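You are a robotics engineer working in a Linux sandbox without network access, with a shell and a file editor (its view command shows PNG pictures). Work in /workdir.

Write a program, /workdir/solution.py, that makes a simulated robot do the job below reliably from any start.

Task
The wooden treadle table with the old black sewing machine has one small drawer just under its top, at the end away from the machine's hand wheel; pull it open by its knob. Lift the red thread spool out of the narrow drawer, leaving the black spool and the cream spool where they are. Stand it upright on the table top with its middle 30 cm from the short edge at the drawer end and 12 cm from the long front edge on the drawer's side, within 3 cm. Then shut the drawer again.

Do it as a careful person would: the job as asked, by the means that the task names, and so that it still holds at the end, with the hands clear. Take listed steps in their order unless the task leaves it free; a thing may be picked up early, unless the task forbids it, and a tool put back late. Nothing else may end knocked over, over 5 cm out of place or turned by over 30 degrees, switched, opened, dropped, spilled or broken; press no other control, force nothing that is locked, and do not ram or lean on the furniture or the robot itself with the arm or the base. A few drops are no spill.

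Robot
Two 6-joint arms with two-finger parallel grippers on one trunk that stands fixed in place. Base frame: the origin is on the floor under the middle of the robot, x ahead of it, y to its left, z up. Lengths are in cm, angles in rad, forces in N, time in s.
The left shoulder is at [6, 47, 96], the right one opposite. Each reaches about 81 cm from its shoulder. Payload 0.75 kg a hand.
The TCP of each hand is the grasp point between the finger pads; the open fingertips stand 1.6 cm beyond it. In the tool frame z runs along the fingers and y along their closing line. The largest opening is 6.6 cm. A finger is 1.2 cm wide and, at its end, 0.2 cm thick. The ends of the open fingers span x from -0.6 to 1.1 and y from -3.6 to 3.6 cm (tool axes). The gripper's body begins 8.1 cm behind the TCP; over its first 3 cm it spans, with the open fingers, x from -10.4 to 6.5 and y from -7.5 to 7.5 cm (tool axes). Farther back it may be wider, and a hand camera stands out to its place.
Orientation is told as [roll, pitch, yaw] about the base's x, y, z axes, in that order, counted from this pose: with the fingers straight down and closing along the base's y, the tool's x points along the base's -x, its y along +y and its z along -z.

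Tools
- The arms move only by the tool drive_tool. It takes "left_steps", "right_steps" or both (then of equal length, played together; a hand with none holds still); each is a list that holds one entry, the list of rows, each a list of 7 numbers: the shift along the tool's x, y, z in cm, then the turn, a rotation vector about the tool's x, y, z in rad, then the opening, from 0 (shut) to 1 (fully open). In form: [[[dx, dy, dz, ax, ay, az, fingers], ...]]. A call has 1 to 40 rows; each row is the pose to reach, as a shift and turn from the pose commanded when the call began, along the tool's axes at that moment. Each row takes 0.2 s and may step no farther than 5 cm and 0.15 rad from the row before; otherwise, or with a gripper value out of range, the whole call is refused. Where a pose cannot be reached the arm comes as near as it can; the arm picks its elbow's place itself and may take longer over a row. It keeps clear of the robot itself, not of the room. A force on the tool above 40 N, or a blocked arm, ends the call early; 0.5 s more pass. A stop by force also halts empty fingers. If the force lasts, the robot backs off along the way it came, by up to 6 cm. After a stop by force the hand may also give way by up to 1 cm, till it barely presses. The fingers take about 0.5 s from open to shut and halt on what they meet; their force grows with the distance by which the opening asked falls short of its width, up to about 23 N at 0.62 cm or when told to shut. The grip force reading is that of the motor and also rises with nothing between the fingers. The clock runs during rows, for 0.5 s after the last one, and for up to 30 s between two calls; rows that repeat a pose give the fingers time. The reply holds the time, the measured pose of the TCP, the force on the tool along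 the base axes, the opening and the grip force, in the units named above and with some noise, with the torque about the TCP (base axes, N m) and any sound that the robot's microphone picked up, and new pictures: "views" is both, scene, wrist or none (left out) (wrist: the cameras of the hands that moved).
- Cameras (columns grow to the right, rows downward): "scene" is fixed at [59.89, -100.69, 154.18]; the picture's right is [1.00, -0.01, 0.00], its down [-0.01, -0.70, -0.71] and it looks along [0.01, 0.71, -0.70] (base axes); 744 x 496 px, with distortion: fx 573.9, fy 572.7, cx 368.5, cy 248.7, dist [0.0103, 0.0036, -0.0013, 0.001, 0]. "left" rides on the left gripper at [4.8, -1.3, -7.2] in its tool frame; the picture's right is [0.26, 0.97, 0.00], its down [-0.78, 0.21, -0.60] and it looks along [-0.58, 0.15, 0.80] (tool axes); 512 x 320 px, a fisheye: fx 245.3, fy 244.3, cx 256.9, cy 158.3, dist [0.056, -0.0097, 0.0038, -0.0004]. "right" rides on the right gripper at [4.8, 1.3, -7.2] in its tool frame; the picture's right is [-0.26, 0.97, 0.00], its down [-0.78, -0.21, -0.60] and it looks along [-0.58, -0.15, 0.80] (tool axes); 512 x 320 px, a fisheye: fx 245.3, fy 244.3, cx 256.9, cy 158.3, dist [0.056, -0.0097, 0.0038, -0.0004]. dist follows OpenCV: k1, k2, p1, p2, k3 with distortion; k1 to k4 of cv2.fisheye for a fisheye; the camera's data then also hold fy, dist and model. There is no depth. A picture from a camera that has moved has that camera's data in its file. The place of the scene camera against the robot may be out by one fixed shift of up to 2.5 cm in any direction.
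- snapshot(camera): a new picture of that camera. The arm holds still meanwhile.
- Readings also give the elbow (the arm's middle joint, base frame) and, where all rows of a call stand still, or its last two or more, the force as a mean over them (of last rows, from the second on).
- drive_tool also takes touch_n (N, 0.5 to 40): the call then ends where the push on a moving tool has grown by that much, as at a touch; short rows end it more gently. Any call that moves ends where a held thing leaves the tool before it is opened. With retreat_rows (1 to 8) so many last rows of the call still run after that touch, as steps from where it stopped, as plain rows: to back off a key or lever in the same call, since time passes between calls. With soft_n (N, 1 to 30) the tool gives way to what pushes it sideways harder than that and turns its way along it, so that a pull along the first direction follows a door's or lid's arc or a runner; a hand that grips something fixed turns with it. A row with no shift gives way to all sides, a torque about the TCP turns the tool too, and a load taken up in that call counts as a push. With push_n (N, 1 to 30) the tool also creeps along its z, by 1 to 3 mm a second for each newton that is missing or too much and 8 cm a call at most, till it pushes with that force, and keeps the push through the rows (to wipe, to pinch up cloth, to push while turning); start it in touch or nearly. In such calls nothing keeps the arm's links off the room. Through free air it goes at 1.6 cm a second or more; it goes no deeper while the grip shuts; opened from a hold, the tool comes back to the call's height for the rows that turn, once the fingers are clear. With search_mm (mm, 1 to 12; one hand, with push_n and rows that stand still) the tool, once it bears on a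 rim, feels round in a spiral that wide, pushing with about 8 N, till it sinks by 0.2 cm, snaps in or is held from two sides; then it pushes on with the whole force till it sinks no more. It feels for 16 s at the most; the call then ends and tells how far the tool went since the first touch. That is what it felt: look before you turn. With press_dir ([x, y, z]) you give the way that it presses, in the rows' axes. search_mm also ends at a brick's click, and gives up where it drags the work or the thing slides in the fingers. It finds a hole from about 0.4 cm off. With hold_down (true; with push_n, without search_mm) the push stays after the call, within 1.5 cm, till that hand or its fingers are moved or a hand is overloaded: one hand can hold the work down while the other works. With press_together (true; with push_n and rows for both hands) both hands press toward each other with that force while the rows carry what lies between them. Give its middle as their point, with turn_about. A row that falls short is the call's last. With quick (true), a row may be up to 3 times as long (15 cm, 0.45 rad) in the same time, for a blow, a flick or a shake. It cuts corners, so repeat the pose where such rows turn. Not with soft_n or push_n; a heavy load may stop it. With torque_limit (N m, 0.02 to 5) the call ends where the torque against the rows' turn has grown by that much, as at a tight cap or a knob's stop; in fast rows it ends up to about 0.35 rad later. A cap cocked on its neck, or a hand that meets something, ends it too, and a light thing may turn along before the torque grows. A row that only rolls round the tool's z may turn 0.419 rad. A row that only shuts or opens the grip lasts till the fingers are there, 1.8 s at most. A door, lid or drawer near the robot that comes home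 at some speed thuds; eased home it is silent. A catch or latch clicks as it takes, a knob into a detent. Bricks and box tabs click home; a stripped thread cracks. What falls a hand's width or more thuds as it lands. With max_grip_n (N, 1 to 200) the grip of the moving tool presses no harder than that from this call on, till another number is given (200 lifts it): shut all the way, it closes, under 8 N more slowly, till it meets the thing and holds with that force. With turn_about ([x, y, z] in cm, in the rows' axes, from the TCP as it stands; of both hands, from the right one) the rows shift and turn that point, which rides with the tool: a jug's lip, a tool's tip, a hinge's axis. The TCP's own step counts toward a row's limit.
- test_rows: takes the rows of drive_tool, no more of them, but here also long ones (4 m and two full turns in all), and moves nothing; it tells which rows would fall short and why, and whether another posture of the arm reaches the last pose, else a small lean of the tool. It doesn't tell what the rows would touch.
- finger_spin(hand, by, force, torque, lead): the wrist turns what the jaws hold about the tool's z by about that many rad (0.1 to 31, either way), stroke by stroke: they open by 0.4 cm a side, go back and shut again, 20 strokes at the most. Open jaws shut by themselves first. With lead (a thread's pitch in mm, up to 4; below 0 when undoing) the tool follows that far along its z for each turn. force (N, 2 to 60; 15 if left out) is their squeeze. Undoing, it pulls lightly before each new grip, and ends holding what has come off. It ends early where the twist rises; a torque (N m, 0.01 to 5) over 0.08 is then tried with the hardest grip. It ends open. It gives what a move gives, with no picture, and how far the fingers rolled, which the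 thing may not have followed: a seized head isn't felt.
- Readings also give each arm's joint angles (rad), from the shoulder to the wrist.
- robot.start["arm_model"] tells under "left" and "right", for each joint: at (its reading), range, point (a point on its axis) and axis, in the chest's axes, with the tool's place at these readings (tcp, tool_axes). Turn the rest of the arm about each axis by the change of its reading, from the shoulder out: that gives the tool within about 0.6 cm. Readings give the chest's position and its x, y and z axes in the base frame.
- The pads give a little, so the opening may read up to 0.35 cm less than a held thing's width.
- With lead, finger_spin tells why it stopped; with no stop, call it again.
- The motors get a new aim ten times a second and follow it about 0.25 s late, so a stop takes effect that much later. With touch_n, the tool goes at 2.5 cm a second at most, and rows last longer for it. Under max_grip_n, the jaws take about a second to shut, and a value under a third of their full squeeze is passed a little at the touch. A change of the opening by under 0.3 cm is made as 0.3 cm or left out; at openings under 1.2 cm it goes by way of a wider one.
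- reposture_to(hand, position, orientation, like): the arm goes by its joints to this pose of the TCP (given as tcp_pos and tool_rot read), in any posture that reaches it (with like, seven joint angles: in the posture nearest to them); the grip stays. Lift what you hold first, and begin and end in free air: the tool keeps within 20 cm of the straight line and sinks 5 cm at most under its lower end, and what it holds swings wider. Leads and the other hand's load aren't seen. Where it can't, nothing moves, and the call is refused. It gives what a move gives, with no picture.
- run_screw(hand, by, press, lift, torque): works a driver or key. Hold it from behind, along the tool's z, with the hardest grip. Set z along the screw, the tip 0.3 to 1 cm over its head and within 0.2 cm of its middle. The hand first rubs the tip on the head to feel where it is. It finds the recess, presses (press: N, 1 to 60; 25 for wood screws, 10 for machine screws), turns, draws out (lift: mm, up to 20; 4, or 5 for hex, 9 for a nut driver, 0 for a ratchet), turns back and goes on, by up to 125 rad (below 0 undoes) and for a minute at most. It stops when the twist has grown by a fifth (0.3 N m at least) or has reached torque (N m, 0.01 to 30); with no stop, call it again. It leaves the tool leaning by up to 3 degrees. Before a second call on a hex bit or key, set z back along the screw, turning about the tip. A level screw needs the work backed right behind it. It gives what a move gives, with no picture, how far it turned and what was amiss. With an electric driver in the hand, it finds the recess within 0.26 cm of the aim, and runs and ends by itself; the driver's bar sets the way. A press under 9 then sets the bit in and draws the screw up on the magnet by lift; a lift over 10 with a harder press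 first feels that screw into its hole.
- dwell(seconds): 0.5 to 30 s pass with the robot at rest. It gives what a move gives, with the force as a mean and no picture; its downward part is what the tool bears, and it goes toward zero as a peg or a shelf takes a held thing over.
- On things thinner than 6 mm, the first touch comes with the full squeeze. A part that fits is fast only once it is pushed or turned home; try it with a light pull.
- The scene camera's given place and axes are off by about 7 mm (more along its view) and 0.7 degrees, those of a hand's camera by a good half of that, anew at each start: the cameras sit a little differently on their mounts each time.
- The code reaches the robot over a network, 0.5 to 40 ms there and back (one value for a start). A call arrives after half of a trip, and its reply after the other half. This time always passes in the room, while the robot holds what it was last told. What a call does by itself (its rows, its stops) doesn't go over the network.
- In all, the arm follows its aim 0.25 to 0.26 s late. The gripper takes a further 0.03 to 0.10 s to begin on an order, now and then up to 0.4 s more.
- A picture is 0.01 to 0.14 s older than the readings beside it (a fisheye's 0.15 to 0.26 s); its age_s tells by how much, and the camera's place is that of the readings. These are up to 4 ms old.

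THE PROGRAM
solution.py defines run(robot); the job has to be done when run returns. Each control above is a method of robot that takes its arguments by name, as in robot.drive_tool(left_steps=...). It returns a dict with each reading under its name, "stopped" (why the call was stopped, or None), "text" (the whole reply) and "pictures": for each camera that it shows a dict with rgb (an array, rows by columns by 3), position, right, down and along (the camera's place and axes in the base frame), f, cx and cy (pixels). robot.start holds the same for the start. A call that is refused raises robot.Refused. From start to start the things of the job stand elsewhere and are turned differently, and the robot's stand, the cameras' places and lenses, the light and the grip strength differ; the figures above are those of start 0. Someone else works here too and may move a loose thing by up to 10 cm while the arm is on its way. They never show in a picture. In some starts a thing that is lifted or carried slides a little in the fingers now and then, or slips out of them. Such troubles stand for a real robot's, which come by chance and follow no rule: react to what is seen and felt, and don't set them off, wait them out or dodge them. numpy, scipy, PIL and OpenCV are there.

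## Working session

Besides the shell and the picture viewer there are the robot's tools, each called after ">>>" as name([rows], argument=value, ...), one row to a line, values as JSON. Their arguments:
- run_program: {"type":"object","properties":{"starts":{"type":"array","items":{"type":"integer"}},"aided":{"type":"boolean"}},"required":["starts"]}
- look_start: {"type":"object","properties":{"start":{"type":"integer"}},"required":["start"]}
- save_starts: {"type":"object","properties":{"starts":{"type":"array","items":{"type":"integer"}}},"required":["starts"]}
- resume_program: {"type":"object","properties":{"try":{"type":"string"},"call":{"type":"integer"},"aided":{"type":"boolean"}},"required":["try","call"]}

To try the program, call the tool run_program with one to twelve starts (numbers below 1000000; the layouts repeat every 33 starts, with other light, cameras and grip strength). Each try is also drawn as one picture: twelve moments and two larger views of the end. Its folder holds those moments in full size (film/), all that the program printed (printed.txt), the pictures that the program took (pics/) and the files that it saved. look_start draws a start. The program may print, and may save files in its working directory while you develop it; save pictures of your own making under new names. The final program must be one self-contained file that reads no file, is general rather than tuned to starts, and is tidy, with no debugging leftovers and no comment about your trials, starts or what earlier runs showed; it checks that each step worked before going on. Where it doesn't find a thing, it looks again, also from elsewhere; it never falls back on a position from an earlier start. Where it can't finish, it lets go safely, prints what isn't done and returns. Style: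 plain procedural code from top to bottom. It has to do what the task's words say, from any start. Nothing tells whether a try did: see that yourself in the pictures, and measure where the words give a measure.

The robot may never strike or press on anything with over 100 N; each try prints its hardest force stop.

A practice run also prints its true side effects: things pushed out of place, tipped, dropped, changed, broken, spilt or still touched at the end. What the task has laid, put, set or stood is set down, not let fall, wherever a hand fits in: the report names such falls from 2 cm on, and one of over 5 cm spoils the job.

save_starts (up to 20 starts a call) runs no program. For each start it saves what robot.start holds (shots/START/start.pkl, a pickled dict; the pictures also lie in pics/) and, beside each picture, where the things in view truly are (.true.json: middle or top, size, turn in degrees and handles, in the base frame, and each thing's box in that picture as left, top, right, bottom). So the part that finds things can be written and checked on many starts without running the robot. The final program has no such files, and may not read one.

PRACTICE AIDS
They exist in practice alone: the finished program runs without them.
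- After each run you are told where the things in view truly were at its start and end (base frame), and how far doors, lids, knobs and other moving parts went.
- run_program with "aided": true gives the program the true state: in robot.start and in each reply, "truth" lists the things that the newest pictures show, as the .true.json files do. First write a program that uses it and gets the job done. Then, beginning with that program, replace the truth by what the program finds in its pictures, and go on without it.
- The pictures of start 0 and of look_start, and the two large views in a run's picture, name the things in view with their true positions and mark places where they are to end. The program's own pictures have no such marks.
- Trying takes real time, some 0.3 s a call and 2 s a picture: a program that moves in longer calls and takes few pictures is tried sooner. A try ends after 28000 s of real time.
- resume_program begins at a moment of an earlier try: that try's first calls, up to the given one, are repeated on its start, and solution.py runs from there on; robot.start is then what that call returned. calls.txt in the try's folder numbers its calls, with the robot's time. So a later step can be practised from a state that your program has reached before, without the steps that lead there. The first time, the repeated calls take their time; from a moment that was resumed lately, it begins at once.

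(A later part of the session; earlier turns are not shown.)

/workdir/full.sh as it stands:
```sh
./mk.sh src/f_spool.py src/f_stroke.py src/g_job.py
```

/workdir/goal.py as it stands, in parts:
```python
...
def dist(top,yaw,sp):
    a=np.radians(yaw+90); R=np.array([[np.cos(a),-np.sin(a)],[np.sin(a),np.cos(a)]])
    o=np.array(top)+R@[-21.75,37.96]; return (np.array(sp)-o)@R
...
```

```bash
cd /workdir && sed -n 1160,1470p solution.py
```

```text
    rows = rng.uniform(low, high, (300, len(low)))
    merits = merit(rows)
    for i in range(rounds):
        best = np.argsort(-merits)[:max(12, 30 - i)]
        a, b, c, d = rng.choice(best, (4, 60))
        parents = np.where((merits[a] > merits[b])[:, None], rows[a], rows[b])
        change = rng.uniform(0.3, 1, (60, 1)) * (rows[c] - rows[d]) + rng.normal(size=parents.shape) * (high - low) * 0.07 * 0.9**i
        fresh = np.clip(parents + change, low, high)
        rows, merits = np.vstack([rows[best], fresh]), np.r_[merits[best], merit(fresh)]
    return rows[np.argmax(merits)], merits.max()


def ease_at(world, arm, pitch):
    """How easily the arm holds a spool at each of the spots and headings, with its fingers leaning by pitch."""
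    points = np.repeat(np.c_[SPOTS, np.full(len(SPOTS), CARRY_HEIGHT + 1)], len(HEADINGS), axis=0)
    poses = placing(FINGERTIP, attitude(np.tile(HEADINGS, len(SPOTS)), pitch), points)
    return arm_ease(world, arm, poses).reshape(len(SPOTS), -1)


def ease_onward(world):
    """How easily the arm that best reaches the goal, which is the last spot, takes a spool from each of the spots."""
    return max((ease_at(world, arm, 45).max(1) for arm in world['arms'].values()), key=lambda ease: ease[-1])


def ease_to_stand_up(world, axes):
    """How easily an arm stands up a spool that lies at each of the spots along each of these axes."""
    eases = np.max([ease_at(world, arm, 45) for arm in world['arms'].values()], axis=0)
    return [np.interp(heading_of(-axes), HEADINGS, ease, period=360) for ease in eases]


def backed_off(poses, way):
    return poses[0] + way * unit(UP - poses[1][..., 2]), poses[1]


def pinch_poses(spool, rows):
    """Poses that pinch the spool, and the shifts by which the hand gets clear of the top's edge from there."""
    heading, pitch, roll, along, _, inset, aside, back, rise = rows.T
    grip = np.c_[0.3 - 0.08 * inset, aside, 1.6 - inset]
    poses = placing(grip, attitude(heading, pitch, roll), spool[0] + along[:, None] * spool[1])
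    return poses, rise[:, None] * UP - back[:, None] * level_way(heading)


def pinch_room(world, arm, spool, rows):
    """The least room that the hand and the spool have on the way in and out, and the arm's ease."""
    poses, out = pinch_poses(spool, rows)
    hand = spread_out(poses, hand_points(arm['name'], rows[:, 4]))
    slim, whole = spool_points(spool, SPOOL_RADIUS - 1.0, (-1.5, 0, 2.0)), spool_points(spool)
    stand = backed_off(shifted(poses, out), 4.5)
    gaps = [spools_gap(hand + shift[:, None], [spool]) for shift in (0 * out, 0.5 * out, out, stand[0] - poses[0])]
    for shift in (0 * out, 0.5 * (stand[0] - poses[0] + out), stand[0] - poses[0]):
        gaps += [room_gap(world, hand + shift[:, None]), 0.8 * spools_gap(hand + shift[:, None], world['others'])]
    for share, lift in ((0.3, 0), (0.65, 0), (1, 0), (1, 1.2), (1, 2.8), (1, 5)):
        shift = (share * out + lift * UP)[:, None]
        gaps += [room_gap(world, hand + shift), 0.8 * spools_gap(hand + shift, world['others']),
                 room_gap(world, slim + shift), 1.5 * spools_gap(whole + shift, world['others'])]
    lifted = lifted_out(spool, poses, out)
    return np.min(gaps, axis=0), np.min([arm_ease(world, arm, each) for each in (poses, stand, lifted)], axis=0)


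def lifted_out(spool, poses, out):
    return poses[0] + out * [1, 1, 0] + (CARRY_HEIGHT - spool[0][2]) * UP, poses[1]


def by_its_ends(axis):
    """Whether the fingers close on the ends of a spool that has this axis in the tool's frame."""
    return abs(axis[..., 1]) > 0.7


def seen_from(pose, spool):
    """The spool's middle and axis in the frame of a tool whose fingers have closed on it."""
    axis = spool[1] @ pose[1]
    return (spool[0] - pose[0]) @ pose[1] * [1, 0, 1], unit(axis * ([0, 1, 0] if by_its_ends(axis) else [1, 0, 1]))


def resting_pitches(axis):
    """The fingers' lean at which a held spool with this axis stands, and that at which it lies."""
    standing = np.where(by_its_ends(axis), 90, np.degrees(np.arctan2(-axis[..., 0], -axis[..., 2])))
    return standing, standing % 180 - 90


def pinch_choices(spool):
    """Ranges of heading, pitch, roll, place along the spool and opening, one set for each way to take it."""
    if upright(spool[1]):
        return [[headings, leans, (0, 0), (-1.2, 1.6), (3.7, 5.6)]
                for headings in ((-150, -30), (-45, 45), (30, 150)) for leans in ((-45, 0), (0, 60))]
    ways = heading_of(spool[1]) + np.array([[-10, 10], [170, 190]])
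    return ([[headings, leans, (-25, 25), (-2.1, 2.1), (3.7, 5.6)]
             for headings in ways for leans in ((-50, -28), (-28, 15), (15, 40), (40, 50))]
            + [[headings + 90, (-45, 50), (0, 0), (0, 0), (6.0, FULL_OPENING)] for headings in ways])


def plan_pinch(world, arm):
    """The best pinch of the red spool for this arm: its merit, its room and its row of figures.

    A lying spool that can't be stood up from a pinch is taken so that it can be laid down more handily.
    """
    spool, pitches = world['red'], np.arange(-45, 61, 7.5)
    reach = np.array([ease_at(world, arm, pitch).max(1) for pitch in pitches])
    to_goal, to_spot = reach[:, -1], np.minimum(reach, ease_onward(world)).max(1)

    def merit(rows):
        _, _, roll, along, _, inset, _, back, _ = rows.T
        poses, (room, ease) = pinch_poses(spool, rows)[0], pinch_room(world, arm, spool, rows)
        stands = ((spread_out(poses, BODY[arm['name']]) - spool[0]) @ spool[1]).min(1) > 1 - SPOOL_HEIGHT / 2
        lean = np.where(stands, *resting_pitches(spool[1] @ poses[1]))
        ease = np.minimum(ease, np.interp(lean, pitches, to_spot) - 0.3)
        firm = 0.15 * np.minimum(inset, 1.0) - 0.09 * np.maximum(abs(along), 0.3) - 0.01 * back
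        firm += 0.1 * ramp(lean, -5, 25) - 0.002 * abs(roll)
        direct = (0.2 + on_top(spool)) * ramp(np.interp(lean, pitches, to_goal), 0.3, 1.5)
        direct = np.where(stands, direct, -float(on_top(spool) or upright(spool[1])))
        return np.interp(room, (-5, 0, 0.4, 1), (-10, 0, 0.4, 0.7)) + np.minimum(ease - 1, 0) + firm + direct

    rest, best = [(0.4, 1.8), (-0.3, 0.3), (0, 7), (1, 6)], (-np.inf, -1.0, None)
    for row, value in sorted((search(merit, choice + rest) for choice in pinch_choices(spool)), key=lambda plan: -plan[1]):
        if value < max(best[0], -1.5):
            break
        (positions, axes), out = pinch_poses(spool, row[None])
        pose, (room, ease) = (positions[0], axes[0]), pinch_room(world, arm, spool, row[None])
        onward = plan_stand(world, arm, lifted_out(spool, pose, out[0]), seen_from(pose, spool))[2]
        value += min(onward - 0.7, 0)
        if value > best[0]:
            best = value, min(room[0], ease[0], onward), row
    return best


def holding(arm):
    """Whether the fingers are shut on something as wide as the spool."""
    return arm['held'] and abs(arm['width'] + 0.3 - (SPOOL_HEIGHT if by_its_ends(arm['held'][1]) else 2 * SPOOL_RADIUS)) < 0.7


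def pinch(robot, world, arm, row):
    """Take the red spool and lift it. Returns whether the hand has it."""
    def way_in(gone):
        """The pose this far from the grip: first clear of the top's edge, then backed off."""
        (positions, axes), out = pinch_poses(world['red'], row[None])
        return backed_off((positions[0] + min(gone, corner) * unit(out[0]), axes[0]), max(gone - corner, 0))

    opening, corner, tips = row[4], np.hypot(*row[-2:]), hand_points(arm['name'], 2.5)
    near = next(gone for gone in np.arange(0.6, 12, 0.3) if spools_gap(carry(way_in(gone), tips), [world['red']]) > 0.8)
    arm['opening'] = FULL_OPENING
    if not unchanged(world, approach(robot, world, arm, way_in(corner + 4.5))):
        return False
    set_fingers(robot, arm, opening)
    go(robot, world, arm, [way_in(max(near, corner)), way_in(near)], 1.0)
    settle(robot, world, arm, way_in(near))
    if unchanged(world, look(robot, world, arm)):
        if feel_toward(robot, world, arm, [way_in(corner)] * int(near > corner + 0.3) + [way_in(0)], 0.6):
            settle(robot, world, arm, way_in(0), tries=2, learn=0.3)
        if np.linalg.norm(way_in(0)[0] - tool_pose(world, arm)[0]) < 0.7:
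            set_fingers(robot, arm, 0.0)
            arm['held'] = seen_from(tool_pose(world, arm), world['red'])
    if holding(arm):
        go(robot, world, arm, [way_in(corner)], 0.8)
    if not holding(arm):
        arm['held'] = None
        set_fingers(robot, arm, opening)
        go(robot, world, arm, [way_in(corner), way_in(corner + 4.5)], 0.8)
        return False
    go(robot, world, arm, [raised(way_in(corner), way_in(0)[0][2] + CARRY_HEIGHT - world['red'][0][2])], 0.8)
    return True


def spool_in_hand(robot, world, arm):
    """Look how the spool sits in the fingers: it may have slid or swung about their closing line."""
    view = new_view(robot.snapshot(camera=arm['name'])['pictures'][arm['name']])
    cover_fingers(view, arm['mount'], arm['width'])
    pose, held = tool_pose(world, arm), arm['held']
    view['eye'] = chain(pose, arm['mount'])
    near_end = SPOOL_HEIGHT / 2 * np.sign((arm['mount'][0] - held[0]) @ held[1])

    def placed(rows):
        axes = turn(rows[:, 3:] * [0, 1, 0]) @ held[1]
        return held[0] + rows[:, :3] + near_end * (held[1] - axes), axes

    def merit(rows):
        middles, axes = placed(rows)
        signs = [spool_signs(world, view, carry(pose, middles), axes @ pose[1].T, [], reach) for reach in (3, 8)]
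        along, across = abs(rows[:, :3] @ held[1]), np.linalg.norm(np.cross(rows[:, :3], held[1]), axis=1)
        return np.sum(signs, axis=(0, 1)) / 2 - 2 * along - 7 * across - 15 * abs(rows[:, 3])

    row, score = max((search(merit, np.outer([-size, -0.3, -size, -0.4 * size], [1, -1])) for size in (0.5, 2.0)),
                     key=lambda fit: fit[1])
    return tuple(part[0] for part in placed(row[None])) if score > 10 else held


def carrying_poses(pose, held, spot, axes, count):
    """Poses that take the held spool low over the drawer and the top to the spot, where the tool has these axes."""
    middle = carry(pose, held[0])
    corners = np.array([middle, [max(middle[0], 3), middle[1], CARRY_HEIGHT], [*spot, CARRY_HEIGHT]])
    gone = np.r_[0, np.cumsum(np.linalg.norm(np.diff(corners, axis=0), axis=1) + 1e-3)]
    shares = np.linspace(0, 1, count + 1)[1:]
    points = np.stack([np.interp(shares * gone[-1], gone, part) for part in corners.T], -1)
    turns = shares[:, None] * turn_of(axes @ pose[1].T)[..., None, :]
    return placing(held[0], turn(turns.reshape(-1, 3)) @ pose[1], np.broadcast_to(points, turns.shape).reshape(-1, 3))


def plan_stand(world, arm, pose, held):
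    """The spot and the tool's axes for setting the held spool down, and the ease of the way there.

    If it can't be stood at the goal, it is stood, or else laid, where it can be taken again.
    """
    best, points = (-np.inf, GOAL, pose[1], -1.0), hand_points(arm['name'], 4.5)[::3]
    for pitch, stands in zip(resting_pitches(held[1]), (True, False)):
        if abs(pitch) > 70:
            continue
        choices = attitude(HEADINGS, pitch)
        swing = np.linalg.norm(turn_of(choices @ pose[1].T), axis=1)
        for spot, onward in zip(SPOTS, ease_onward(world) if stands else ease_to_stand_up(world, choices @ held[1])):
            poses = carrying_poses(pose, held, spot, choices, 8)
            ease = np.minimum(arm_ease(world, arm, poses), room_gap(world, spread_out(poses, points)) / 1.5)
            resting = placing(held[0], choices, [*spot, half_height(choices[0] @ held[1])])
            ease = np.minimum(ease.reshape(len(choices), 8).min(1), room_gap(world, spread_out(resting, points)) / 0.7)
            miss = np.linalg.norm(spot - GOAL)
            merit = 3 * np.minimum(ease - 0.6, 0) + 0.2 * np.minimum(ease, 2) - 0.1 * swing + np.minimum(onward - 1.5, 0)
            merit += (miss == 0 if stands else -2) - 0.02 * miss
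            if merit.max() > best[0]:
                best = merit.max(), spot, choices[np.argmax(merit)], ease[np.argmax(merit)]
    return best[1:]


def stand_spool(robot, world, arm):
    """Carry the held spool over the top, more slowly once the arm was stopped, set it down there and let go."""
    pace = 1.0
    for _ in range(8):
        if not holding(arm):
            break
        held = arm['held'] = spool_in_hand(robot, world, arm)
        pose = tool_pose(world, arm)
        spot, axes, ease = plan_stand(world, arm, pose, held)
        way = np.linalg.norm(carry(pose, held[0]) - [*spot, CARRY_HEIGHT])
        if ease < 0 or (way < 1.0 and np.linalg.norm(axes[2] - pose[1][2]) < 0.14):
            break
        count = 2 + int((way / 1.2 + np.linalg.norm(turn_of(axes @ pose[1].T)) / 0.1) / pace)
        if follow(robot, arm, readings_for(world, arm, carrying_poses(pose, held, spot, axes, count))):
            pace = 0.4
        middle, axis = carry(tool_pose(world, arm), held[0]), axes @ held[1]
        if middle[0] > 0:
            world['red'] = middle * [1, 1, 0] + half_height(axis) * UP, axis
    set_down(robot, world, arm)


def set_down(robot, world, arm):
    """Lower the held spool, if it is still there, till it rests on what is under it; then let go and back off."""
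    pose, width = tool_pose(world, arm), arm['width']
    if holding(arm):
        middle, axis = chain(pose, arm['held'])
        support = 0.0 if middle[0] > 0 else DRAWER_FLOOR
        resting = shifted(pose, (support + half_height(axis) - middle[2]) * UP)
        for _ in range(5):
            if tool_pose(world, arm)[0][2] > resting[0][2] + 0.6:
                go(robot, world, arm, [shifted(resting, 0.4 * UP)], 0.4)
        feel_toward(robot, world, arm, [shifted(resting, -0.45 * UP)], 0.3)
    arm['held'] = None
    for wider in (0.8, 2.2):
        set_fingers(robot, arm, min(width + wider, FULL_OPENING))
    go(robot, world, arm, [backed_off(tool_pose(world, arm), 5.3)], 1.0)


# ---------------------------------------------------------------- coaxing the spool out of a tight place

LANE = WALL_INNER - SPOOL_RADIUS
FLAT_PITCH = 65.5
OPEN_FINGERS = np.vstack([(FINGER + [0, FULL_OPENING / 2, 0]) * [1, side, 1] for side in (-1, 1)])


def walls(world):
    """The side walls and the front wall: the way to each, and how far that way a spool's middle can be."""
    return np.array([[0, 1, 0, LANE + DRAWER_V], [0, -1, 0, LANE - DRAWER_V],
                     [-1, 0, 0, world['pulled'] - DRAWER_FRONT - SPOOL_RADIUS]])


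def wall_gap(wall, middles):
    return wall[3] - middles @ wall[:3]


def crowding(world, middles):
    """The gap that a spool standing at each of these places has to the other spools."""
    gaps = [np.linalg.norm((middles - other[0])[..., :2], axis=-1) - 2 * SPOOL_RADIUS for other in world['others']]
    return np.min([np.full(middles.shape[:-1], 9.0), *gaps], axis=0)


def prospects(world):
    """A function that rates places in the drawer: by the most open place to be reached from there, less the way."""
    step, front = 0.25, DRAWER_FRONT + SPOOL_RADIUS - world['pulled']
    ticks = np.arange(front - 1, 9.0, step), DRAWER_V + np.arange(-LANE, LANE + step, step)
    places = np.stack(np.meshgrid(*ticks, [STANDING_LEVEL], indexing='ij'), -1)[:, :, 0]
    u, beside, crowd = places[..., 0], LANE - abs(places[..., 1] - DRAWER_V), crowding(world, places)
    lengthwise = ramp(-u, 3, 7) * ramp(u - front, 0, 4)
    openness = 10 * np.minimum(np.minimum(beside + 1.2 * lengthwise, 2), np.minimum(0.3 - 0.6 * u, 0.7 * crowd))
    costs, rating = step * np.array([[4, 3, 4], [2.5, 0, 2.5], [1.6, 1, 1.6]]), openness
    for _ in range(len(u)):
        rating = np.maximum(rating, grey_dilation(rating, structure=-costs) - 2 * np.maximum(0.3 - crowd, 0))
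    return lambda middles: map_coordinates(rating, (middles - places[0, 0]).T[:2] / step, order=1, mode='nearest')


def lower_tip(axes):
    """The outer edge of the lower one of the open fingertips, for each of these stacked axes."""
    return FINGERTIP - np.outer(np.sign(axes[:, 2, 1]), [0, FULL_OPENING / 2 + FINGER_SECTIONS[-1, 4], 0])


def stroke_stops(axes, tips, heading, slope):
    """The tool's positions for these places of the lower fingertip, with the ways in and out under the top's edge."""
    outward = -attitude(heading, 90 - slope)[..., 2]
    mouths = [tip + np.clip(tip[:, :1] + 1.5, 2, 10) * outward for tip in (tips[0], tips[-1])]
    stands = [backed_off((mouth, axes), 3.0)[0] for mouth in mouths]
    return placing(lower_tip(axes), axes, [stands[0], mouths[0], *tips, mouths[1], stands[1]])[0]


def hook_stroke(spool, rows):
    """The lower finger's sloping back is laid on the spool's far rim and draws it along.
```

```bash
cd /workdir && ./full.sh && python3 -c "import solution" && cat src/z_dev.py cx.sh nt.sh goal.py
```

```text
import pickle as _pk
class _Rec:
    def __init__(s, robot): s._r=robot; s.start=robot.start; s.Refused=robot.Refused; s.log=[('start',{},robot.start)]
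    def __getattr__(s,n):
        def f(*a,**k):
            r=getattr(s._r,n)(*a,**k); s.log.append((n,k,r)); _S['last']=r; _S['n']=len(s.log)-1
            if r.get('truth'): _S['truth']=r['truth']
            return r
        return f
_S={'n':0,'notes':[],'data':[]}
def note(*a): _S['notes'].append(f"[{_S['n']}] "+' '.join(str(np.round(x,2).tolist()) if isinstance(x,(np.ndarray,float,np.floating)) else str(x) for x in a))
def keep(**k): _S['data'].append(dict(k,n=_S['n']))
_run=run
def run(robot):
    rec=_Rec(robot); _S['truth']=robot.start.get('truth')
    try: _run(rec)
    except BaseException:
        import traceback; note(traceback.format_exc()); raise
    finally:
        _pk.dump((rec.log,_S['data']),open('log.pkl','wb')); open('notes.txt','w').write('\n'.join(_S['notes'])+'\n')
def dev_truth(robot, world, arm, label):
    if 'truth' not in robot.start: return
    for t in robot.start['truth']:
        if t['name'] == 'treadle table top' and 'T' not in world:
            Rt = turn(np.radians(t['yaw'] + 90) * UP); world['T'] = np.array(t['top']) + Rt @ [-21.75, 37.96, 0], Rt
    if arm is None or 'T' not in world: return
    r = robot.snapshot(camera=arm['name']); o, Rt = world['T']
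    found = [np.r_[(np.array(t['centre']) - o) @ Rt, t['tilt'], t['yaw']] for t in r['truth'] if 'spool' in t['name']]
    found.sort(key=lambda f: np.linalg.norm(f[:3] - tool_pose(world, arm)[0]))
    note('TRUE', label, *found[:1], 'tip', carry(tool_pose(world, arm), FINGERTIP), *(['low', carry(tool_pose(world, arm), lower_tip(tool_pose(world, arm)[1][None])[0])] if 'lower_tip' in globals() else []))
    return found
def dev_mark(world):
    _S.setdefault('marks', {})[_S['n']] = _pk.dumps(world); _pk.dump(_S['marks'], open('marks.pkl', 'wb')); note('mark')
def dev_resume(run, n):
    w = {'caution': 0.0, 'dead ends': 0, **_pk.loads(_pk.load(open('/workdir/runs/' + run + '/marks.pkl', 'rb'))[n])}
    for a in w['arms'].values(): a.setdefault('misses', 0)
    return w
#!/bin/bash
d=${1:-$(ls -d runs/* | tail -1)}
grep -E "coax choice|  pressed|  dragged|standing|stopped in|Error" $d/notes.txt | sed -E 's/ +/ /g' | awk '/choice/{printf "\n%s\n   ", substr($0,1,110); next}/standing/{gsub(/, [-0-9.]+, [-0-9.]+\]/,"]"); sub(/^\[[0-9]+\] /,""); printf " => %s",$0; next}/stopped/{printf " STOP %s",substr($0,1,60);next}{sub(/\] \[.*/,"]"); sub(/^\[[0-9]+\] /,""); sub(/pressed|dragged/,""); printf " %s",$0}'; echo
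#!/bin/bash
# usage: nt.sh run [pattern]
grep -E "${2:-standing|red |pinch|stand plan|in hand|carried|TRUE|STOP|SHORT|Trace|Error|slide plan|coax}" runs/$1/notes.txt | cut -c1-${3:-190}
import sys,numpy as np
def dist(top,yaw,sp):
    a=np.radians(yaw+90); R=np.array([[np.cos(a),-np.sin(a)],[np.sin(a),np.cos(a)]])
    o=np.array(top)+R@[-21.75,37.96]; return (np.array(sp)-o)@R
if __name__=='__main__':
  for n,top,yaw,sp in [(2,(62.9,-22.6),-115,(57.3,-11.0)),(3,(75.5,-16.5),-70,(62.9,-12.4)),(5,(75.5,-16.5),-70,(63.5,-13.0)),(7,(75.5,-11.5),-70,(63.5,-7.6)),(9,(55.9,-29.7),-115,(50.3,-18.4)),(10,(75.5,-16.5),-70,(63.6,-13.0)),(11,(55.9,-36.8),-115,(50.6,-25.5)),(13,(75.5,-16.5),-70,(62.7,-12.3))]:
    p=dist(top,yaw,sp); print(n,p.round(2),np.linalg.norm(p-[12,-30]).round(2))
```

>>> run_program(starts=[300,301,302,303,304,305,306,307,308,309,310,311], aided=false)

```text
start 300: the program ran to its end; ended at 224 s after 123 calls; force stops 0; side effects: none; picture: runs/061_start300/film.png
truly, at the start (base frame, cm): treadle table drawer middle [59.1, 5.8, 68.4], slid to 0.0 (shut 0.0, open 22.5); treadle table top top [75.5, -16.5, 76.0], turned -70.0 degrees
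truly, at the end (base frame, cm): treadle table drawer middle [59.1, 5.8, 68.4], slid to 0.0 (shut 0.0, open 22.5); thread spool middle [63.8, -12.7, 78.5], turned 146.0 degrees; treadle table top top [75.5, -16.5, 76.0], turned -70.0 degrees
truly, parts that move: treadle table drawer slides from 0 (shut) to 225 (open) mm: 0 at the start, 0 to 223.8 on the way, 0 at the end; old sewing machine hand wheel turns from 0 (shut) to 360 (open) degrees: -0 at the start, -0 to -0 on the way, -0 at the end
Done: the red spool stands at its place and the drawer is shut.

start 301: the program ran to its end; ended at 604 s after 299 calls; force stops 0; side effects: none; picture: runs/061_start301/film.png
truly, at the start (base frame, cm): treadle table drawer middle [60.1, -2.3, 68.4], slid to 0.0 (shut 0.0, open 22.5); treadle table top top [55.9, -29.7, 76.0], turned -115.0 degrees
truly, at the end (base frame, cm): treadle table drawer middle [60.1, -2.3, 68.4], slid to 0.0 (shut 0.0, open 22.5); thread spool middle [50.3, -18.0, 78.5], turned -103.0 degrees; treadle table top top [55.9, -29.7, 76.0], turned -115.0 degrees; old sewing machine hand wheel middle [56.9, -54.6, 89.2], turned to -0.0 degrees (shut 0.0, open 360.0)
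truly, parts that move: treadle table drawer slides from 0 (shut) to 225 (open) mm: 0 at the start, 0 to 225 on the way, 0 at the end; old sewing machine hand wheel turns from 0 (shut) to 360 (open) degrees: -0 at the start, -0 to -0 on the way, -0 at the end
Done: the red spool stands at its place and the drawer is shut.

start 302: the program ran to its end; ended at 323 s after 186 calls; force stops 0; side effects: none; picture: runs/061_start302/film.png
truly, at the start (base frame, cm): treadle table drawer middle [59.1, 5.9, 68.4], slid to 0.0 (shut 0.0, open 22.5); treadle table top top [75.5, -16.5, 76.0], turned -70.0 degrees
truly, at the end (base frame, cm): treadle table drawer middle [59.1, 5.8, 68.4], slid to 0.02 (shut 0.0, open 22.5); thread spool middle [63.4, -11.9, 78.5], turned 21.0 degrees; treadle table top top [75.5, -16.5, 76.0], turned -70.0 degrees
truly, parts that move: treadle table drawer slides from 0 (shut) to 225 (open) mm: 0 at the start, 0 to 225 on the way, 0.2 at the end; old sewing machine hand wheel turns from 0 (shut) to 360 (open) degrees: -0 at the start, -0 to -0 on the way, -0 at the end
Done: the red spool stands at its place and the drawer is shut.

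start 303: the program ran to its end; ended at 503 s after 247 calls; force stops 0; side effects: none; picture: runs/061_start303/film.png
truly, at the start (base frame, cm): treadle table drawer middle [59.1, 10.8, 68.4], slid to 0.0 (shut 0.0, open 22.5); treadle table top top [75.5, -11.5, 76.0], turned -70.0 degrees
truly, at the end (base frame, cm): treadle table drawer middle [59.1, 10.8, 68.4], slid to 0.0 (shut 0.0, open 22.5); thread spool middle [63.8, -7.7, 78.5], turned -24.0 degrees; treadle table top top [75.5, -11.5, 76.0], turned -70.0 degrees
truly, parts that move: treadle table drawer slides from 0 (shut) to 225 (open) mm: 0 at the start, 0 to 225 on the way, 0 at the end; old sewing machine hand wheel turns from 0 (shut) to 360 (open) degrees: -0 at the start, -0 to -0 on the way, -0 at the end
Done: the red spool stands at its place and the drawer is shut.

start 304: the program ran to its end; ended at 296 s after 164 calls; force stops 0; side effects: none; picture: runs/061_start304/film.png
truly, at the start (base frame, cm): treadle table drawer middle [59.1, 10.8, 68.4], slid to 0.0 (shut 0.0, open 22.5); treadle table top top [75.5, -11.5, 76.0], turned -70.0 degrees
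truly, at the end (base frame, cm): treadle table drawer middle [59.1, 10.8, 68.4], slid to -0.0 (shut 0.0, open 22.5); thread spool middle [63.9, -7.6, 78.5], turned -90.0 degrees; treadle table top top [75.5, -11.5, 76.0], turned -70.0 degrees
truly, parts that move: treadle table drawer slides from 0 (shut) to 225 (open) mm: 0 at the start, 0 to 225 on the way, -0 at the end; old sewing machine hand wheel turns from 0 (shut) to 360 (open) degrees: -0 at the start, -0 to -0 on the way, -0 at the end
Done: the red spool stands at its place and the drawer is shut.

start 305: the program ran to its end; ended at 378 s after 188 calls; force stops 1, the hardest at 40 N; side effects: none; picture: runs/061_start305/film.png
truly, at the start (base frame, cm): treadle table drawer middle [60.1, -2.3, 68.4], slid to 0.0 (shut 0.0, open 22.5); treadle table top top [55.9, -29.7, 76.0], turned -115.0 degrees; old sewing machine hand wheel middle [56.9, -54.6, 89.2], turned to -0.0 degrees (shut 0.0, open 360.0)
truly, at the end (base frame, cm): treadle table drawer middle [60.1, -2.3, 68.4], slid to -0.0 (shut 0.0, open 22.5); thread spool middle [50.6, -17.8, 78.5], turned -85.0 degrees; treadle table top top [55.9, -29.7, 76.0], turned -115.0 degrees; old sewing machine hand wheel middle [56.9, -54.6, 89.2], turned to -0.0 degrees (shut 0.0, open 360.0)
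truly, parts that move: treadle table drawer slides from 0 (shut) to 225 (open) mm: 0 at the start, 0 to 225 on the way, -0 at the end; old sewing machine hand wheel turns from 0 (shut) to 360 (open) degrees: -0 at the start, -0 to -0 on the way, -0 at the end
Done: the red spool stands at its place and the drawer is shut.

start 306: the program ran to its end; ended at 247 s after 132 calls; force stops 0; side effects: none; picture: runs/061_start306/film.png
truly, at the start (base frame, cm): treadle table drawer middle [60.1, -2.3, 68.4], slid to 0.0 (shut 0.0, open 22.5); treadle table top top [55.9, -29.7, 76.0], turned -115.0 degrees
truly, at the end (base frame, cm): treadle table drawer middle [60.1, -2.3, 68.4], slid to -0.0 (shut 0.0, open 22.5); thread spool middle [50.2, -18.4, 78.5], turned -156.0 degrees; treadle table top top [55.9, -29.7, 76.0], turned -115.0 degrees; old sewing machine hand wheel middle [56.9, -54.6, 89.2], turned to -0.0 degrees (shut 0.0, open 360.0)
truly, parts that move: treadle table drawer slides from 0 (shut) to 225 (open) mm: 0 at the start, 0 to 225 on the way, -0 at the end; old sewing machine hand wheel turns from 0 (shut) to 360 (open) degrees: -0 at the start, -0 to -0 on the way, -0 at the end
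Done: the red spool stands at its place and the drawer is shut.

start 307: the program ran to its end; ended at 239 s after 136 calls; force stops 0; side effects: none; picture: runs/061_start307/film.png
truly, at the start (base frame, cm): treadle table drawer middle [59.1, 5.9, 68.4], slid to 0.0 (shut 0.0, open 22.5); treadle table top top [75.5, -16.5, 76.0], turned -70.0 degrees
truly, at the end (base frame, cm): treadle table drawer middle [59.1, 5.9, 68.4], slid to 0.0 (shut 0.0, open 22.5); thread spool middle [63.7, -12.5, 78.5], turned -86.0 degrees; treadle table top top [75.5, -16.5, 76.0], turned -70.0 degrees
truly, parts that move: treadle table drawer slides from 0 (shut) to 225 (open) mm: 0 at the start, 0 to 225 on the way, 0 at the end; old sewing machine hand wheel turns from 0 (shut) to 360 (open) degrees: -0 at the start, -0 to -0 on the way, -0 at the end
Done: the red spool stands at its place and the drawer is shut.

start 308: the program ran to its end; ended at 277 s after 157 calls; force stops 0; side effects: none; picture: runs/061_start308/film.png
truly, at the start (base frame, cm): treadle table drawer middle [60.1, -9.4, 68.4], slid to 0.0 (shut 0.0, open 22.5); treadle table top top [55.9, -36.8, 76.0], turned -115.0 degrees; old sewing machine hand wheel middle [56.9, -61.7, 89.2], turned to -0.0 degrees (shut 0.0, open 360.0)
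truly, at the end (base frame, cm): treadle table drawer middle [60.1, -9.4, 68.4], slid to -0.0 (shut 0.0, open 22.5); thread spool middle [50.6, -24.9, 78.5], turned -167.0 degrees; treadle table top top [55.9, -36.8, 76.0], turned -115.0 degrees; old sewing machine hand wheel middle [56.9, -61.7, 89.2], turned to -0.0 degrees (shut 0.0, open 360.0)
truly, parts that move: treadle table drawer slides from 0 (shut) to 225 (open) mm: 0 at the start, 0 to 225 on the way, -0 at the end; old sewing machine hand wheel turns from 0 (shut) to 360 (open) degrees: -0 at the start, -0 to -0 on the way, -0 at the end
Done: the red spool stands at its place and the drawer is shut.

start 309: the program ran to its end; ended at 656 s after 301 calls; force stops 1, the hardest at 40 N; side effects: none; picture: runs/061_start309/film.png
truly, at the start (base frame, cm): treadle table drawer middle [59.1, 5.8, 68.4], slid to 0.0 (shut 0.0, open 22.5); treadle table top top [75.5, -16.5, 76.0], turned -70.0 degrees
truly, at the end (base frame, cm): treadle table drawer middle [59.1, 5.8, 68.4], slid to -0.0 (shut 0.0, open 22.5); thread spool middle [63.7, -12.4, 78.5], turned 97.0 degrees; treadle table top top [75.5, -16.5, 76.0], turned -70.0 degrees
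truly, parts that move: treadle table drawer slides from 0 (shut) to 225 (open) mm: 0 at the start, 0 to 225 on the way, -0 at the end; old sewing machine hand wheel turns from 0 (shut) to 360 (open) degrees: -0 at the start, -0 to -0 on the way, -0 at the end
Done: the red spool stands at its place and the drawer is shut.

start 310: the program ran to its end; ended at 357 s after 189 calls; force stops 0; side effects: none; picture: runs/061_start310/film.png
truly, at the start (base frame, cm): treadle table drawer middle [59.1, 5.9, 68.4], slid to 0.0 (shut 0.0, open 22.5); treadle table top top [75.5, -16.5, 76.0], turned -70.0 degrees
truly, at the end (base frame, cm): treadle table drawer middle [59.1, 5.9, 68.4], slid to 0.0 (shut 0.0, open 22.5); thread spool middle [63.7, -12.1, 78.5], turned -65.0 degrees; treadle table top top [75.5, -16.5, 76.0], turned -70.0 degrees
truly, parts that move: treadle table drawer slides from 0 (shut) to 225 (open) mm: 0 at the start, 0 to 225 on the way, 0 at the end; old sewing machine hand wheel turns from 0 (shut) to 360 (open) degrees: -0 at the start, -0 to -0 on the way, -0 at the end
Done: the red spool stands at its place and the drawer is shut.

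start 311: the program ran to its end; ended at 310 s after 161 calls; force stops 0; side effects: none; picture: runs/061_start311/film.png
truly, at the start (base frame, cm): treadle table drawer middle [60.1, -2.3, 68.4], slid to 0.0 (shut 0.0, open 22.5); treadle table top top [55.9, -29.7, 76.0], turned -115.0 degrees; old sewing machine hand wheel middle [56.9, -54.6, 89.2], turned to -0.0 degrees (shut 0.0, open 360.0)
truly, at the end (base frame, cm): treadle table drawer middle [60.1, -2.3, 68.4], slid to -0.0 (shut 0.0, open 22.5); thread spool middle [50.7, -18.2, 78.5], turned 171.0 degrees; treadle table top top [55.9, -29.7, 76.0], turned -115.0 degrees; old sewing machine hand wheel middle [56.9, -54.6, 89.2], turned to -0.0 degrees (shut 0.0, open 360.0)
truly, parts that move: treadle table drawer slides from 0 (shut) to 225 (open) mm: 0 at the start, 0 to 225 on the way, -0 at the end; old sewing machine hand wheel turns from 0 (shut) to 360 (open) degrees: -0 at the start, -0 to -0 on the way, -0 at the end
Done: the red spool stands at its place and the drawer is shut.
```

```bash
cd /workdir && python3 - <<'E'
from goal import dist
import numpy as np
for n,top,yaw,sp in [(300,(75.5,-16.5),-70,(63.8,-12.7)),(301,(55.9,-29.7),-115,(50.3,-18.0)),(302,(75.5,-16.5),-70,(63.4,-11.9)),(303,(75.5,-11.5),-70,(63.8,-7.7)),(304,(75.5,-11.5),-70,(63.9,-7.6)),(305,(55.9,-29.7),-115,(50.6,-17.8)),(306,(55.9,-29.7),-115,(50.2,-18.4)),(307,(75.5,-16.5),-70,(63.7,-12.5)),(308,(55.9,-36.8),-115,(50.6,-24.9)),(309,(75.5,-16.5),-70,(63.7,-12.4)),(310,(75.5,-16.5),-70,(63.7,-12.1)),(311,(55.9,-29.7),-115,(50.7,-18.2))]:
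    p=dist(top,yaw,sp); print(n,p.round(2),np.linalg.norm(p-[12,-30]).round(2))
E
for s in 305 309; do echo == $s; grep -n -i "stop" runs/061_start$s/notes.txt | cut -c1-220 | head; done; ls runs/061_start309
```

```text
300 [ 12.06 -30.39] 0.39
301 [ 11.73 -29.72] 0.39
302 [ 11.95 -29.5 ] 0.5
303 [ 12.06 -30.39] 0.39
304 [ 12.18 -30.33] 0.38
305 [ 11.92 -29.41] 0.59
306 [ 11.81 -30.13] 0.23
307 [ 12.03 -30.17] 0.17
308 [ 11.92 -29.41] 0.59
309 [ 12.06 -30.07] 0.1
310 [ 12.17 -29.79] 0.27
311 [ 12.18 -29.74] 0.32
== 305
== 309
342:[290]   slid 1.7 1.38 2.15 [-0.6, 1.0, 0.7] stopped in row 3 (right hand): the force on the tool passed 
calls.txt
film
film.png
log.pkl
marks.pkl
notes.txt
pics
printed.txt
solution.py
```

View /workdir/runs/061_start309/film.png

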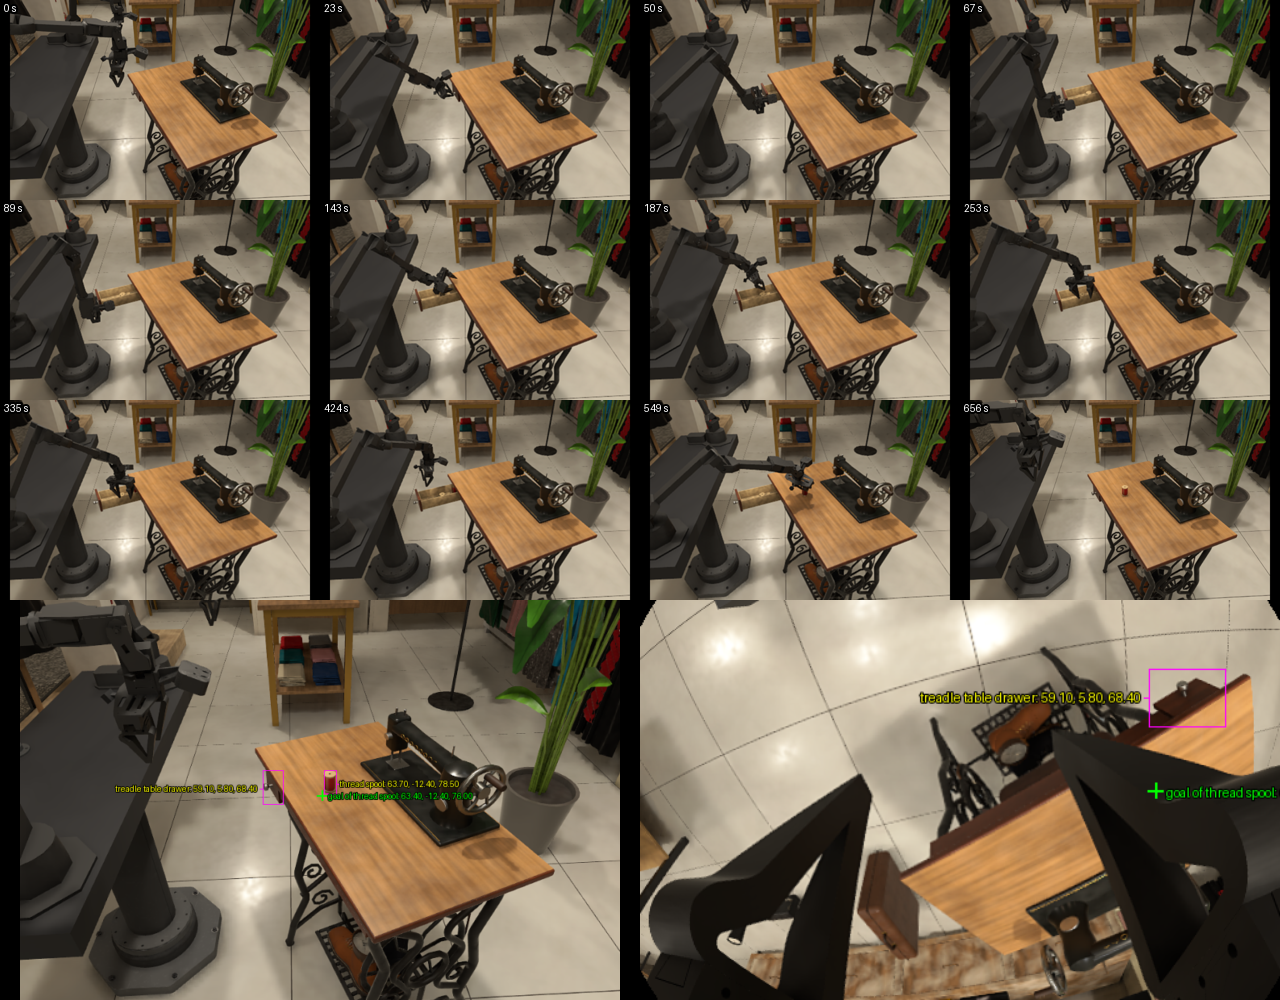

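>>> run_program(starts=[312,313,314,315,316,317,318,319,320,321,322,323], aided=false)

```text
start 312: the program ran to its end; ended at 317 s after 162 calls; force stops 1, the hardest at 40 N; side effects: none; picture: runs/062_start312/film.png
truly, at the start (base frame, cm): treadle table drawer middle [60.1, -9.4, 68.4], slid to 0.0 (shut 0.0, open 22.5); treadle table top top [55.9, -36.8, 76.0], turned -115.0 degrees
truly, at the end (base frame, cm): treadle table drawer middle [60.1, -9.4, 68.4], slid to 0.0 (shut 0.0, open 22.5); thread spool middle [50.4, -25.4, 78.5], turned -117.0 degrees; treadle table top top [55.9, -36.8, 76.0], turned -115.0 degrees; old sewing machine hand wheel middle [56.9, -61.7, 89.2], turned to -0.0 degrees (shut 0.0, open 360.0)
truly, parts that move: treadle table drawer slides from 0 (shut) to 225 (open) mm: 0 at the start, 0 to 225 on the way, 0 at the end; old sewing machine hand wheel turns from 0 (shut) to 360 (open) degrees: -0 at the start, -0 to -0 on the way, -0 at the end
Done: the red spool stands at its place and the drawer is shut.

start 313: the program ran to its end; ended at 1041 s after 462 calls; force stops 4, the hardest at 40 N; side effects: none; picture: runs/062_start313/film.png
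truly, at the start (base frame, cm): treadle table drawer middle [59.1, 5.8, 68.4], slid to 0.0 (shut 0.0, open 22.5); treadle table top top [75.5, -16.5, 76.0], turned -70.0 degrees
truly, at the end (base frame, cm): treadle table drawer middle [59.1, 5.8, 68.4], slid to -0.0 (shut 0.0, open 22.5); thread spool middle [63.8, -12.7, 78.5], turned 153.0 degrees; treadle table top top [75.5, -16.5, 76.0], turned -70.0 degrees
truly, parts that move: treadle table drawer slides from 0 (shut) to 225 (open) mm: 0 at the start, 0 to 225 on the way, -0 at the end; old sewing machine hand wheel turns from 0 (shut) to 360 (open) degrees: -0 at the start, -0 to -0 on the way, -0 at the end
Done: the red spool stands at its place and the drawer is shut.

start 314: the program ran to its end; ended at 631 s after 294 calls; force stops 0; side effects: none; picture: runs/062_start314/film.png
truly, at the start (base frame, cm): treadle table drawer middle [59.1, 10.8, 68.4], slid to 0.0 (shut 0.0, open 22.5); treadle table top top [75.5, -11.5, 76.0], turned -70.0 degrees
truly, at the end (base frame, cm): treadle table drawer middle [59.1, 10.8, 68.4], slid to -0.0 (shut 0.0, open 22.5); thread spool middle [63.7, -8.1, 78.5], turned 118.0 degrees; treadle table top top [75.5, -11.5, 76.0], turned -70.0 degrees
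truly, parts that move: treadle table drawer slides from 0 (shut) to 225 (open) mm: 0 at the start, 0 to 225 on the way, -0 at the end; old sewing machine hand wheel turns from 0 (shut) to 360 (open) degrees: -0 at the start, -0 to -0 on the way, -0 at the end
Done: the red spool stands at its place and the drawer is shut.

start 315: the program ran to its end; ended at 283 s after 153 calls; force stops 0; side effects: none; picture: runs/062_start315/film.png
truly, at the start (base frame, cm): treadle table drawer middle [60.1, 4.8, 68.4], slid to 0.0 (shut 0.0, open 22.5); treadle table top top [55.9, -22.6, 76.0], turned -115.0 degrees
truly, at the end (base frame, cm): treadle table drawer middle [60.1, 4.8, 68.4], slid to -0.0 (shut 0.0, open 22.5); thread spool middle [50.0, -10.8, 78.5], turned 51.0 degrees; treadle table top top [55.9, -22.6, 76.0], turned -115.0 degrees; old sewing machine hand wheel middle [56.9, -47.5, 89.2], turned to -0.0 degrees (shut 0.0, open 360.0)
truly, parts that move: treadle table drawer slides from 0 (shut) to 225 (open) mm: 0 at the start, 0 to 225 on the way, -0 at the end; old sewing machine hand wheel turns from 0 (shut) to 360 (open) degrees: -0 at the start, -0 to -0 on the way, -0 at the end
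Done: the red spool stands at its place and the drawer is shut.

start 316: the program ran to its end; ended at 332 s after 157 calls; force stops 0; side effects: none; picture: runs/062_start316/film.png
truly, at the start (base frame, cm): treadle table drawer middle [59.1, 5.8, 68.4], slid to 0.0 (shut 0.0, open 22.5); treadle table top top [75.5, -16.5, 76.0], turned -70.0 degrees
truly, at the end (base frame, cm): treadle table drawer middle [59.1, 5.8, 68.4], slid to -0.0 (shut 0.0, open 22.5); thread spool middle [64.2, -12.8, 78.5], turned 56.0 degrees; treadle table top top [75.5, -16.5, 76.0], turned -70.0 degrees
truly, parts that move: treadle table drawer slides from 0 (shut) to 225 (open) mm: 0 at the start, 0 to 225 on the way, -0 at the end; old sewing machine hand wheel turns from 0 (shut) to 360 (open) degrees: -0 at the start, -0 to -0 on the way, -0 at the end
Done: the red spool stands at its place and the drawer is shut.

start 317: the program ran to its end; ended at 190 s after 101 calls; force stops 0; side effects: none; picture: runs/062_start317/film.png
truly, at the start (base frame, cm): treadle table drawer middle [67.2, -51.8, 68.4], slid to 0.0 (shut 0.0, open 22.5); treadle table top top [62.9, -79.2, 76.0], turned -115.0 degrees
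truly, at the end (base frame, cm): treadle table drawer middle [67.2, -51.8, 68.4], slid to -0.0 (shut 0.0, open 22.5); thread spool middle [57.2, -67.5, 78.5], turned 46.0 degrees; treadle table top top [62.9, -79.2, 76.0], turned -115.0 degrees
truly, parts that move: treadle table drawer slides from 0 (shut) to 225 (open) mm: 0 at the start, 0 to 225 on the way, -0 at the end; old sewing machine hand wheel turns from 0 (shut) to 360 (open) degrees: -0 at the start, -0 to -0 on the way, -0 at the end
Done: the red spool stands at its place and the drawer is shut.

start 318: the program ran to its end; ended at 314 s after 166 calls; force stops 0; side effects: none; picture: runs/062_start318/film.png
truly, at the start (base frame, cm): treadle table drawer middle [67.2, 4.8, 68.4], slid to 0.0 (shut 0.0, open 22.5); treadle table top top [62.9, -22.6, 76.0], turned -115.0 degrees
truly, at the end (base frame, cm): treadle table drawer middle [67.2, 4.8, 68.4], slid to 0.01 (shut 0.0, open 22.5); thread spool middle [57.4, -11.4, 78.5], turned -51.0 degrees; treadle table top top [62.9, -22.6, 76.0], turned -115.0 degrees; old sewing machine hand wheel middle [64.0, -47.5, 89.2], turned to -0.0 degrees (shut 0.0, open 360.0)
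truly, parts that move: treadle table drawer slides from 0 (shut) to 225 (open) mm: 0 at the start, 0 to 223.2 on the way, 0.1 at the end; old sewing machine hand wheel turns from 0 (shut) to 360 (open) degrees: -0 at the start, -0 to -0 on the way, -0 at the end
Done: the red spool stands at its place and the drawer is shut.

start 319: the program ran to its end; ended at 291 s after 107 calls; force stops 0; side effects: old spool was dragged, not carried; picture: runs/062_start319/film.png
truly, at the start (base frame, cm): treadle table drawer middle [59.1, 5.8, 68.4], slid to 0.0 (shut 0.0, open 22.5); treadle table top top [75.5, -16.5, 76.0], turned -70.0 degrees
truly, at the end (base frame, cm): treadle table drawer middle [38.0, -1.9, 68.4], slid to 22.5 (shut 0.0, open 22.5); treadle table top top [75.5, -16.5, 76.0], turned -70.0 degrees
truly, parts that move: treadle table drawer slides from 0 (shut) to 225 (open) mm: 0 at the start, 0 to 225 on the way, 225 at the end
Stopped because there is no room to take the red spool. Not done: stand the red spool at its place; shut the drawer.

start 320: the program ran to its end; ended at 768 s after 323 calls; force stops 0; side effects: old spool tipped; old spool was pushed out of place; picture: runs/062_start320/film.png
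truly, at the start (base frame, cm): treadle table drawer middle [60.1, -2.3, 68.4], slid to 0.0 (shut 0.0, open 22.5); treadle table top top [55.9, -29.7, 76.0], turned -115.0 degrees; old sewing machine hand wheel middle [56.9, -54.6, 89.2], turned to -0.0 degrees (shut 0.0, open 360.0)
truly, at the end (base frame, cm): treadle table drawer middle [60.1, -2.3, 68.4], slid to -0.0 (shut 0.0, open 22.5); thread spool middle [50.5, -18.3, 78.5], turned -158.0 degrees; treadle table top top [55.9, -29.7, 76.0], turned -115.0 degrees; old sewing machine hand wheel middle [56.9, -54.6, 89.2], turned to -0.0 degrees (shut 0.0, open 360.0)
truly, parts that move: treadle table drawer slides from 0 (shut) to 225 (open) mm: 0 at the start, 0 to 225 on the way, -0 at the end; old sewing machine hand wheel turns from 0 (shut) to 360 (open) degrees: -0 at the start, -0 to -0 on the way, -0 at the end
Done: the red spool stands at its place and the drawer is shut.

start 321: the program ran to its end; ended at 289 s after 153 calls; force stops 0; side effects: none; picture: runs/062_start321/film.png
truly, at the start (base frame, cm): treadle table drawer middle [67.2, 4.7, 68.4], slid to 0.0 (shut 0.0, open 22.5); treadle table top top [62.9, -22.6, 76.0], turned -115.0 degrees
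truly, at the end (base frame, cm): treadle table drawer middle [67.2, 4.7, 68.4], slid to -0.0 (shut 0.0, open 22.5); thread spool middle [57.5, -10.5, 78.5], turned -60.0 degrees; treadle table top top [62.9, -22.6, 76.0], turned -115.0 degrees; old sewing machine hand wheel middle [64.0, -47.6, 89.2], turned to -0.0 degrees (shut 0.0, open 360.0)
truly, parts that move: treadle table drawer slides from 0 (shut) to 225 (open) mm: 0 at the start, 0 to 225 on the way, -0 at the end; old sewing machine hand wheel turns from 0 (shut) to 360 (open) degrees: -0 at the start, -0 to -0 on the way, -0 at the end
Done: the red spool stands at its place and the drawer is shut.

start 322: the program ran to its end; ended at 259 s after 133 calls; force stops 0; side effects: none; picture: runs/062_start322/film.png
truly, at the start (base frame, cm): treadle table drawer middle [60.1, -2.3, 68.4], slid to 0.0 (shut 0.0, open 22.5); treadle table top top [55.9, -29.7, 76.0], turned -115.0 degrees
truly, at the end (base frame, cm): treadle table drawer middle [60.1, -2.3, 68.4], slid to -0.0 (shut 0.0, open 22.5); thread spool middle [51.0, -18.4, 78.5], turned 20.0 degrees; treadle table top top [55.9, -29.7, 76.0], turned -115.0 degrees; old sewing machine hand wheel middle [56.9, -54.6, 89.2], turned to -0.0 degrees (shut 0.0, open 360.0)
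truly, parts that move: treadle table drawer slides from 0 (shut) to 225 (open) mm: 0 at the start, 0 to 225 on the way, -0 at the end; old sewing machine hand wheel turns from 0 (shut) to 360 (open) degrees: -0 at the start, -0 to -0 on the way, -0 at the end
Done: the red spool stands at its place and the drawer is shut.

start 323: the program ran to its end; ended at 347 s after 182 calls; force stops 0; side effects: none; picture: runs/062_start323/film.png
truly, at the start (base frame, cm): treadle table drawer middle [60.1, -2.3, 68.4], slid to 0.0 (shut 0.0, open 22.5); treadle table top top [55.9, -29.7, 76.0], turned -115.0 degrees
truly, at the end (base frame, cm): treadle table drawer middle [60.1, -2.3, 68.4], slid to -0.0 (shut 0.0, open 22.5); thread spool middle [50.5, -18.4, 78.5], turned 144.0 degrees; treadle table top top [55.9, -29.7, 76.0], turned -115.0 degrees; old sewing machine hand wheel middle [56.9, -54.6, 89.2], turned to -0.0 degrees (shut 0.0, open 360.0)
truly, parts that move: treadle table drawer slides from 0 (shut) to 225 (open) mm: 0 at the start, 0 to 225 on the way, -0 at the end; old sewing machine hand wheel turns from 0 (shut) to 360 (open) degrees: -0 at the start, -0 to -0 on the way, -0 at the end
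Done: the red spool stands at its place and the drawer is shut.
```

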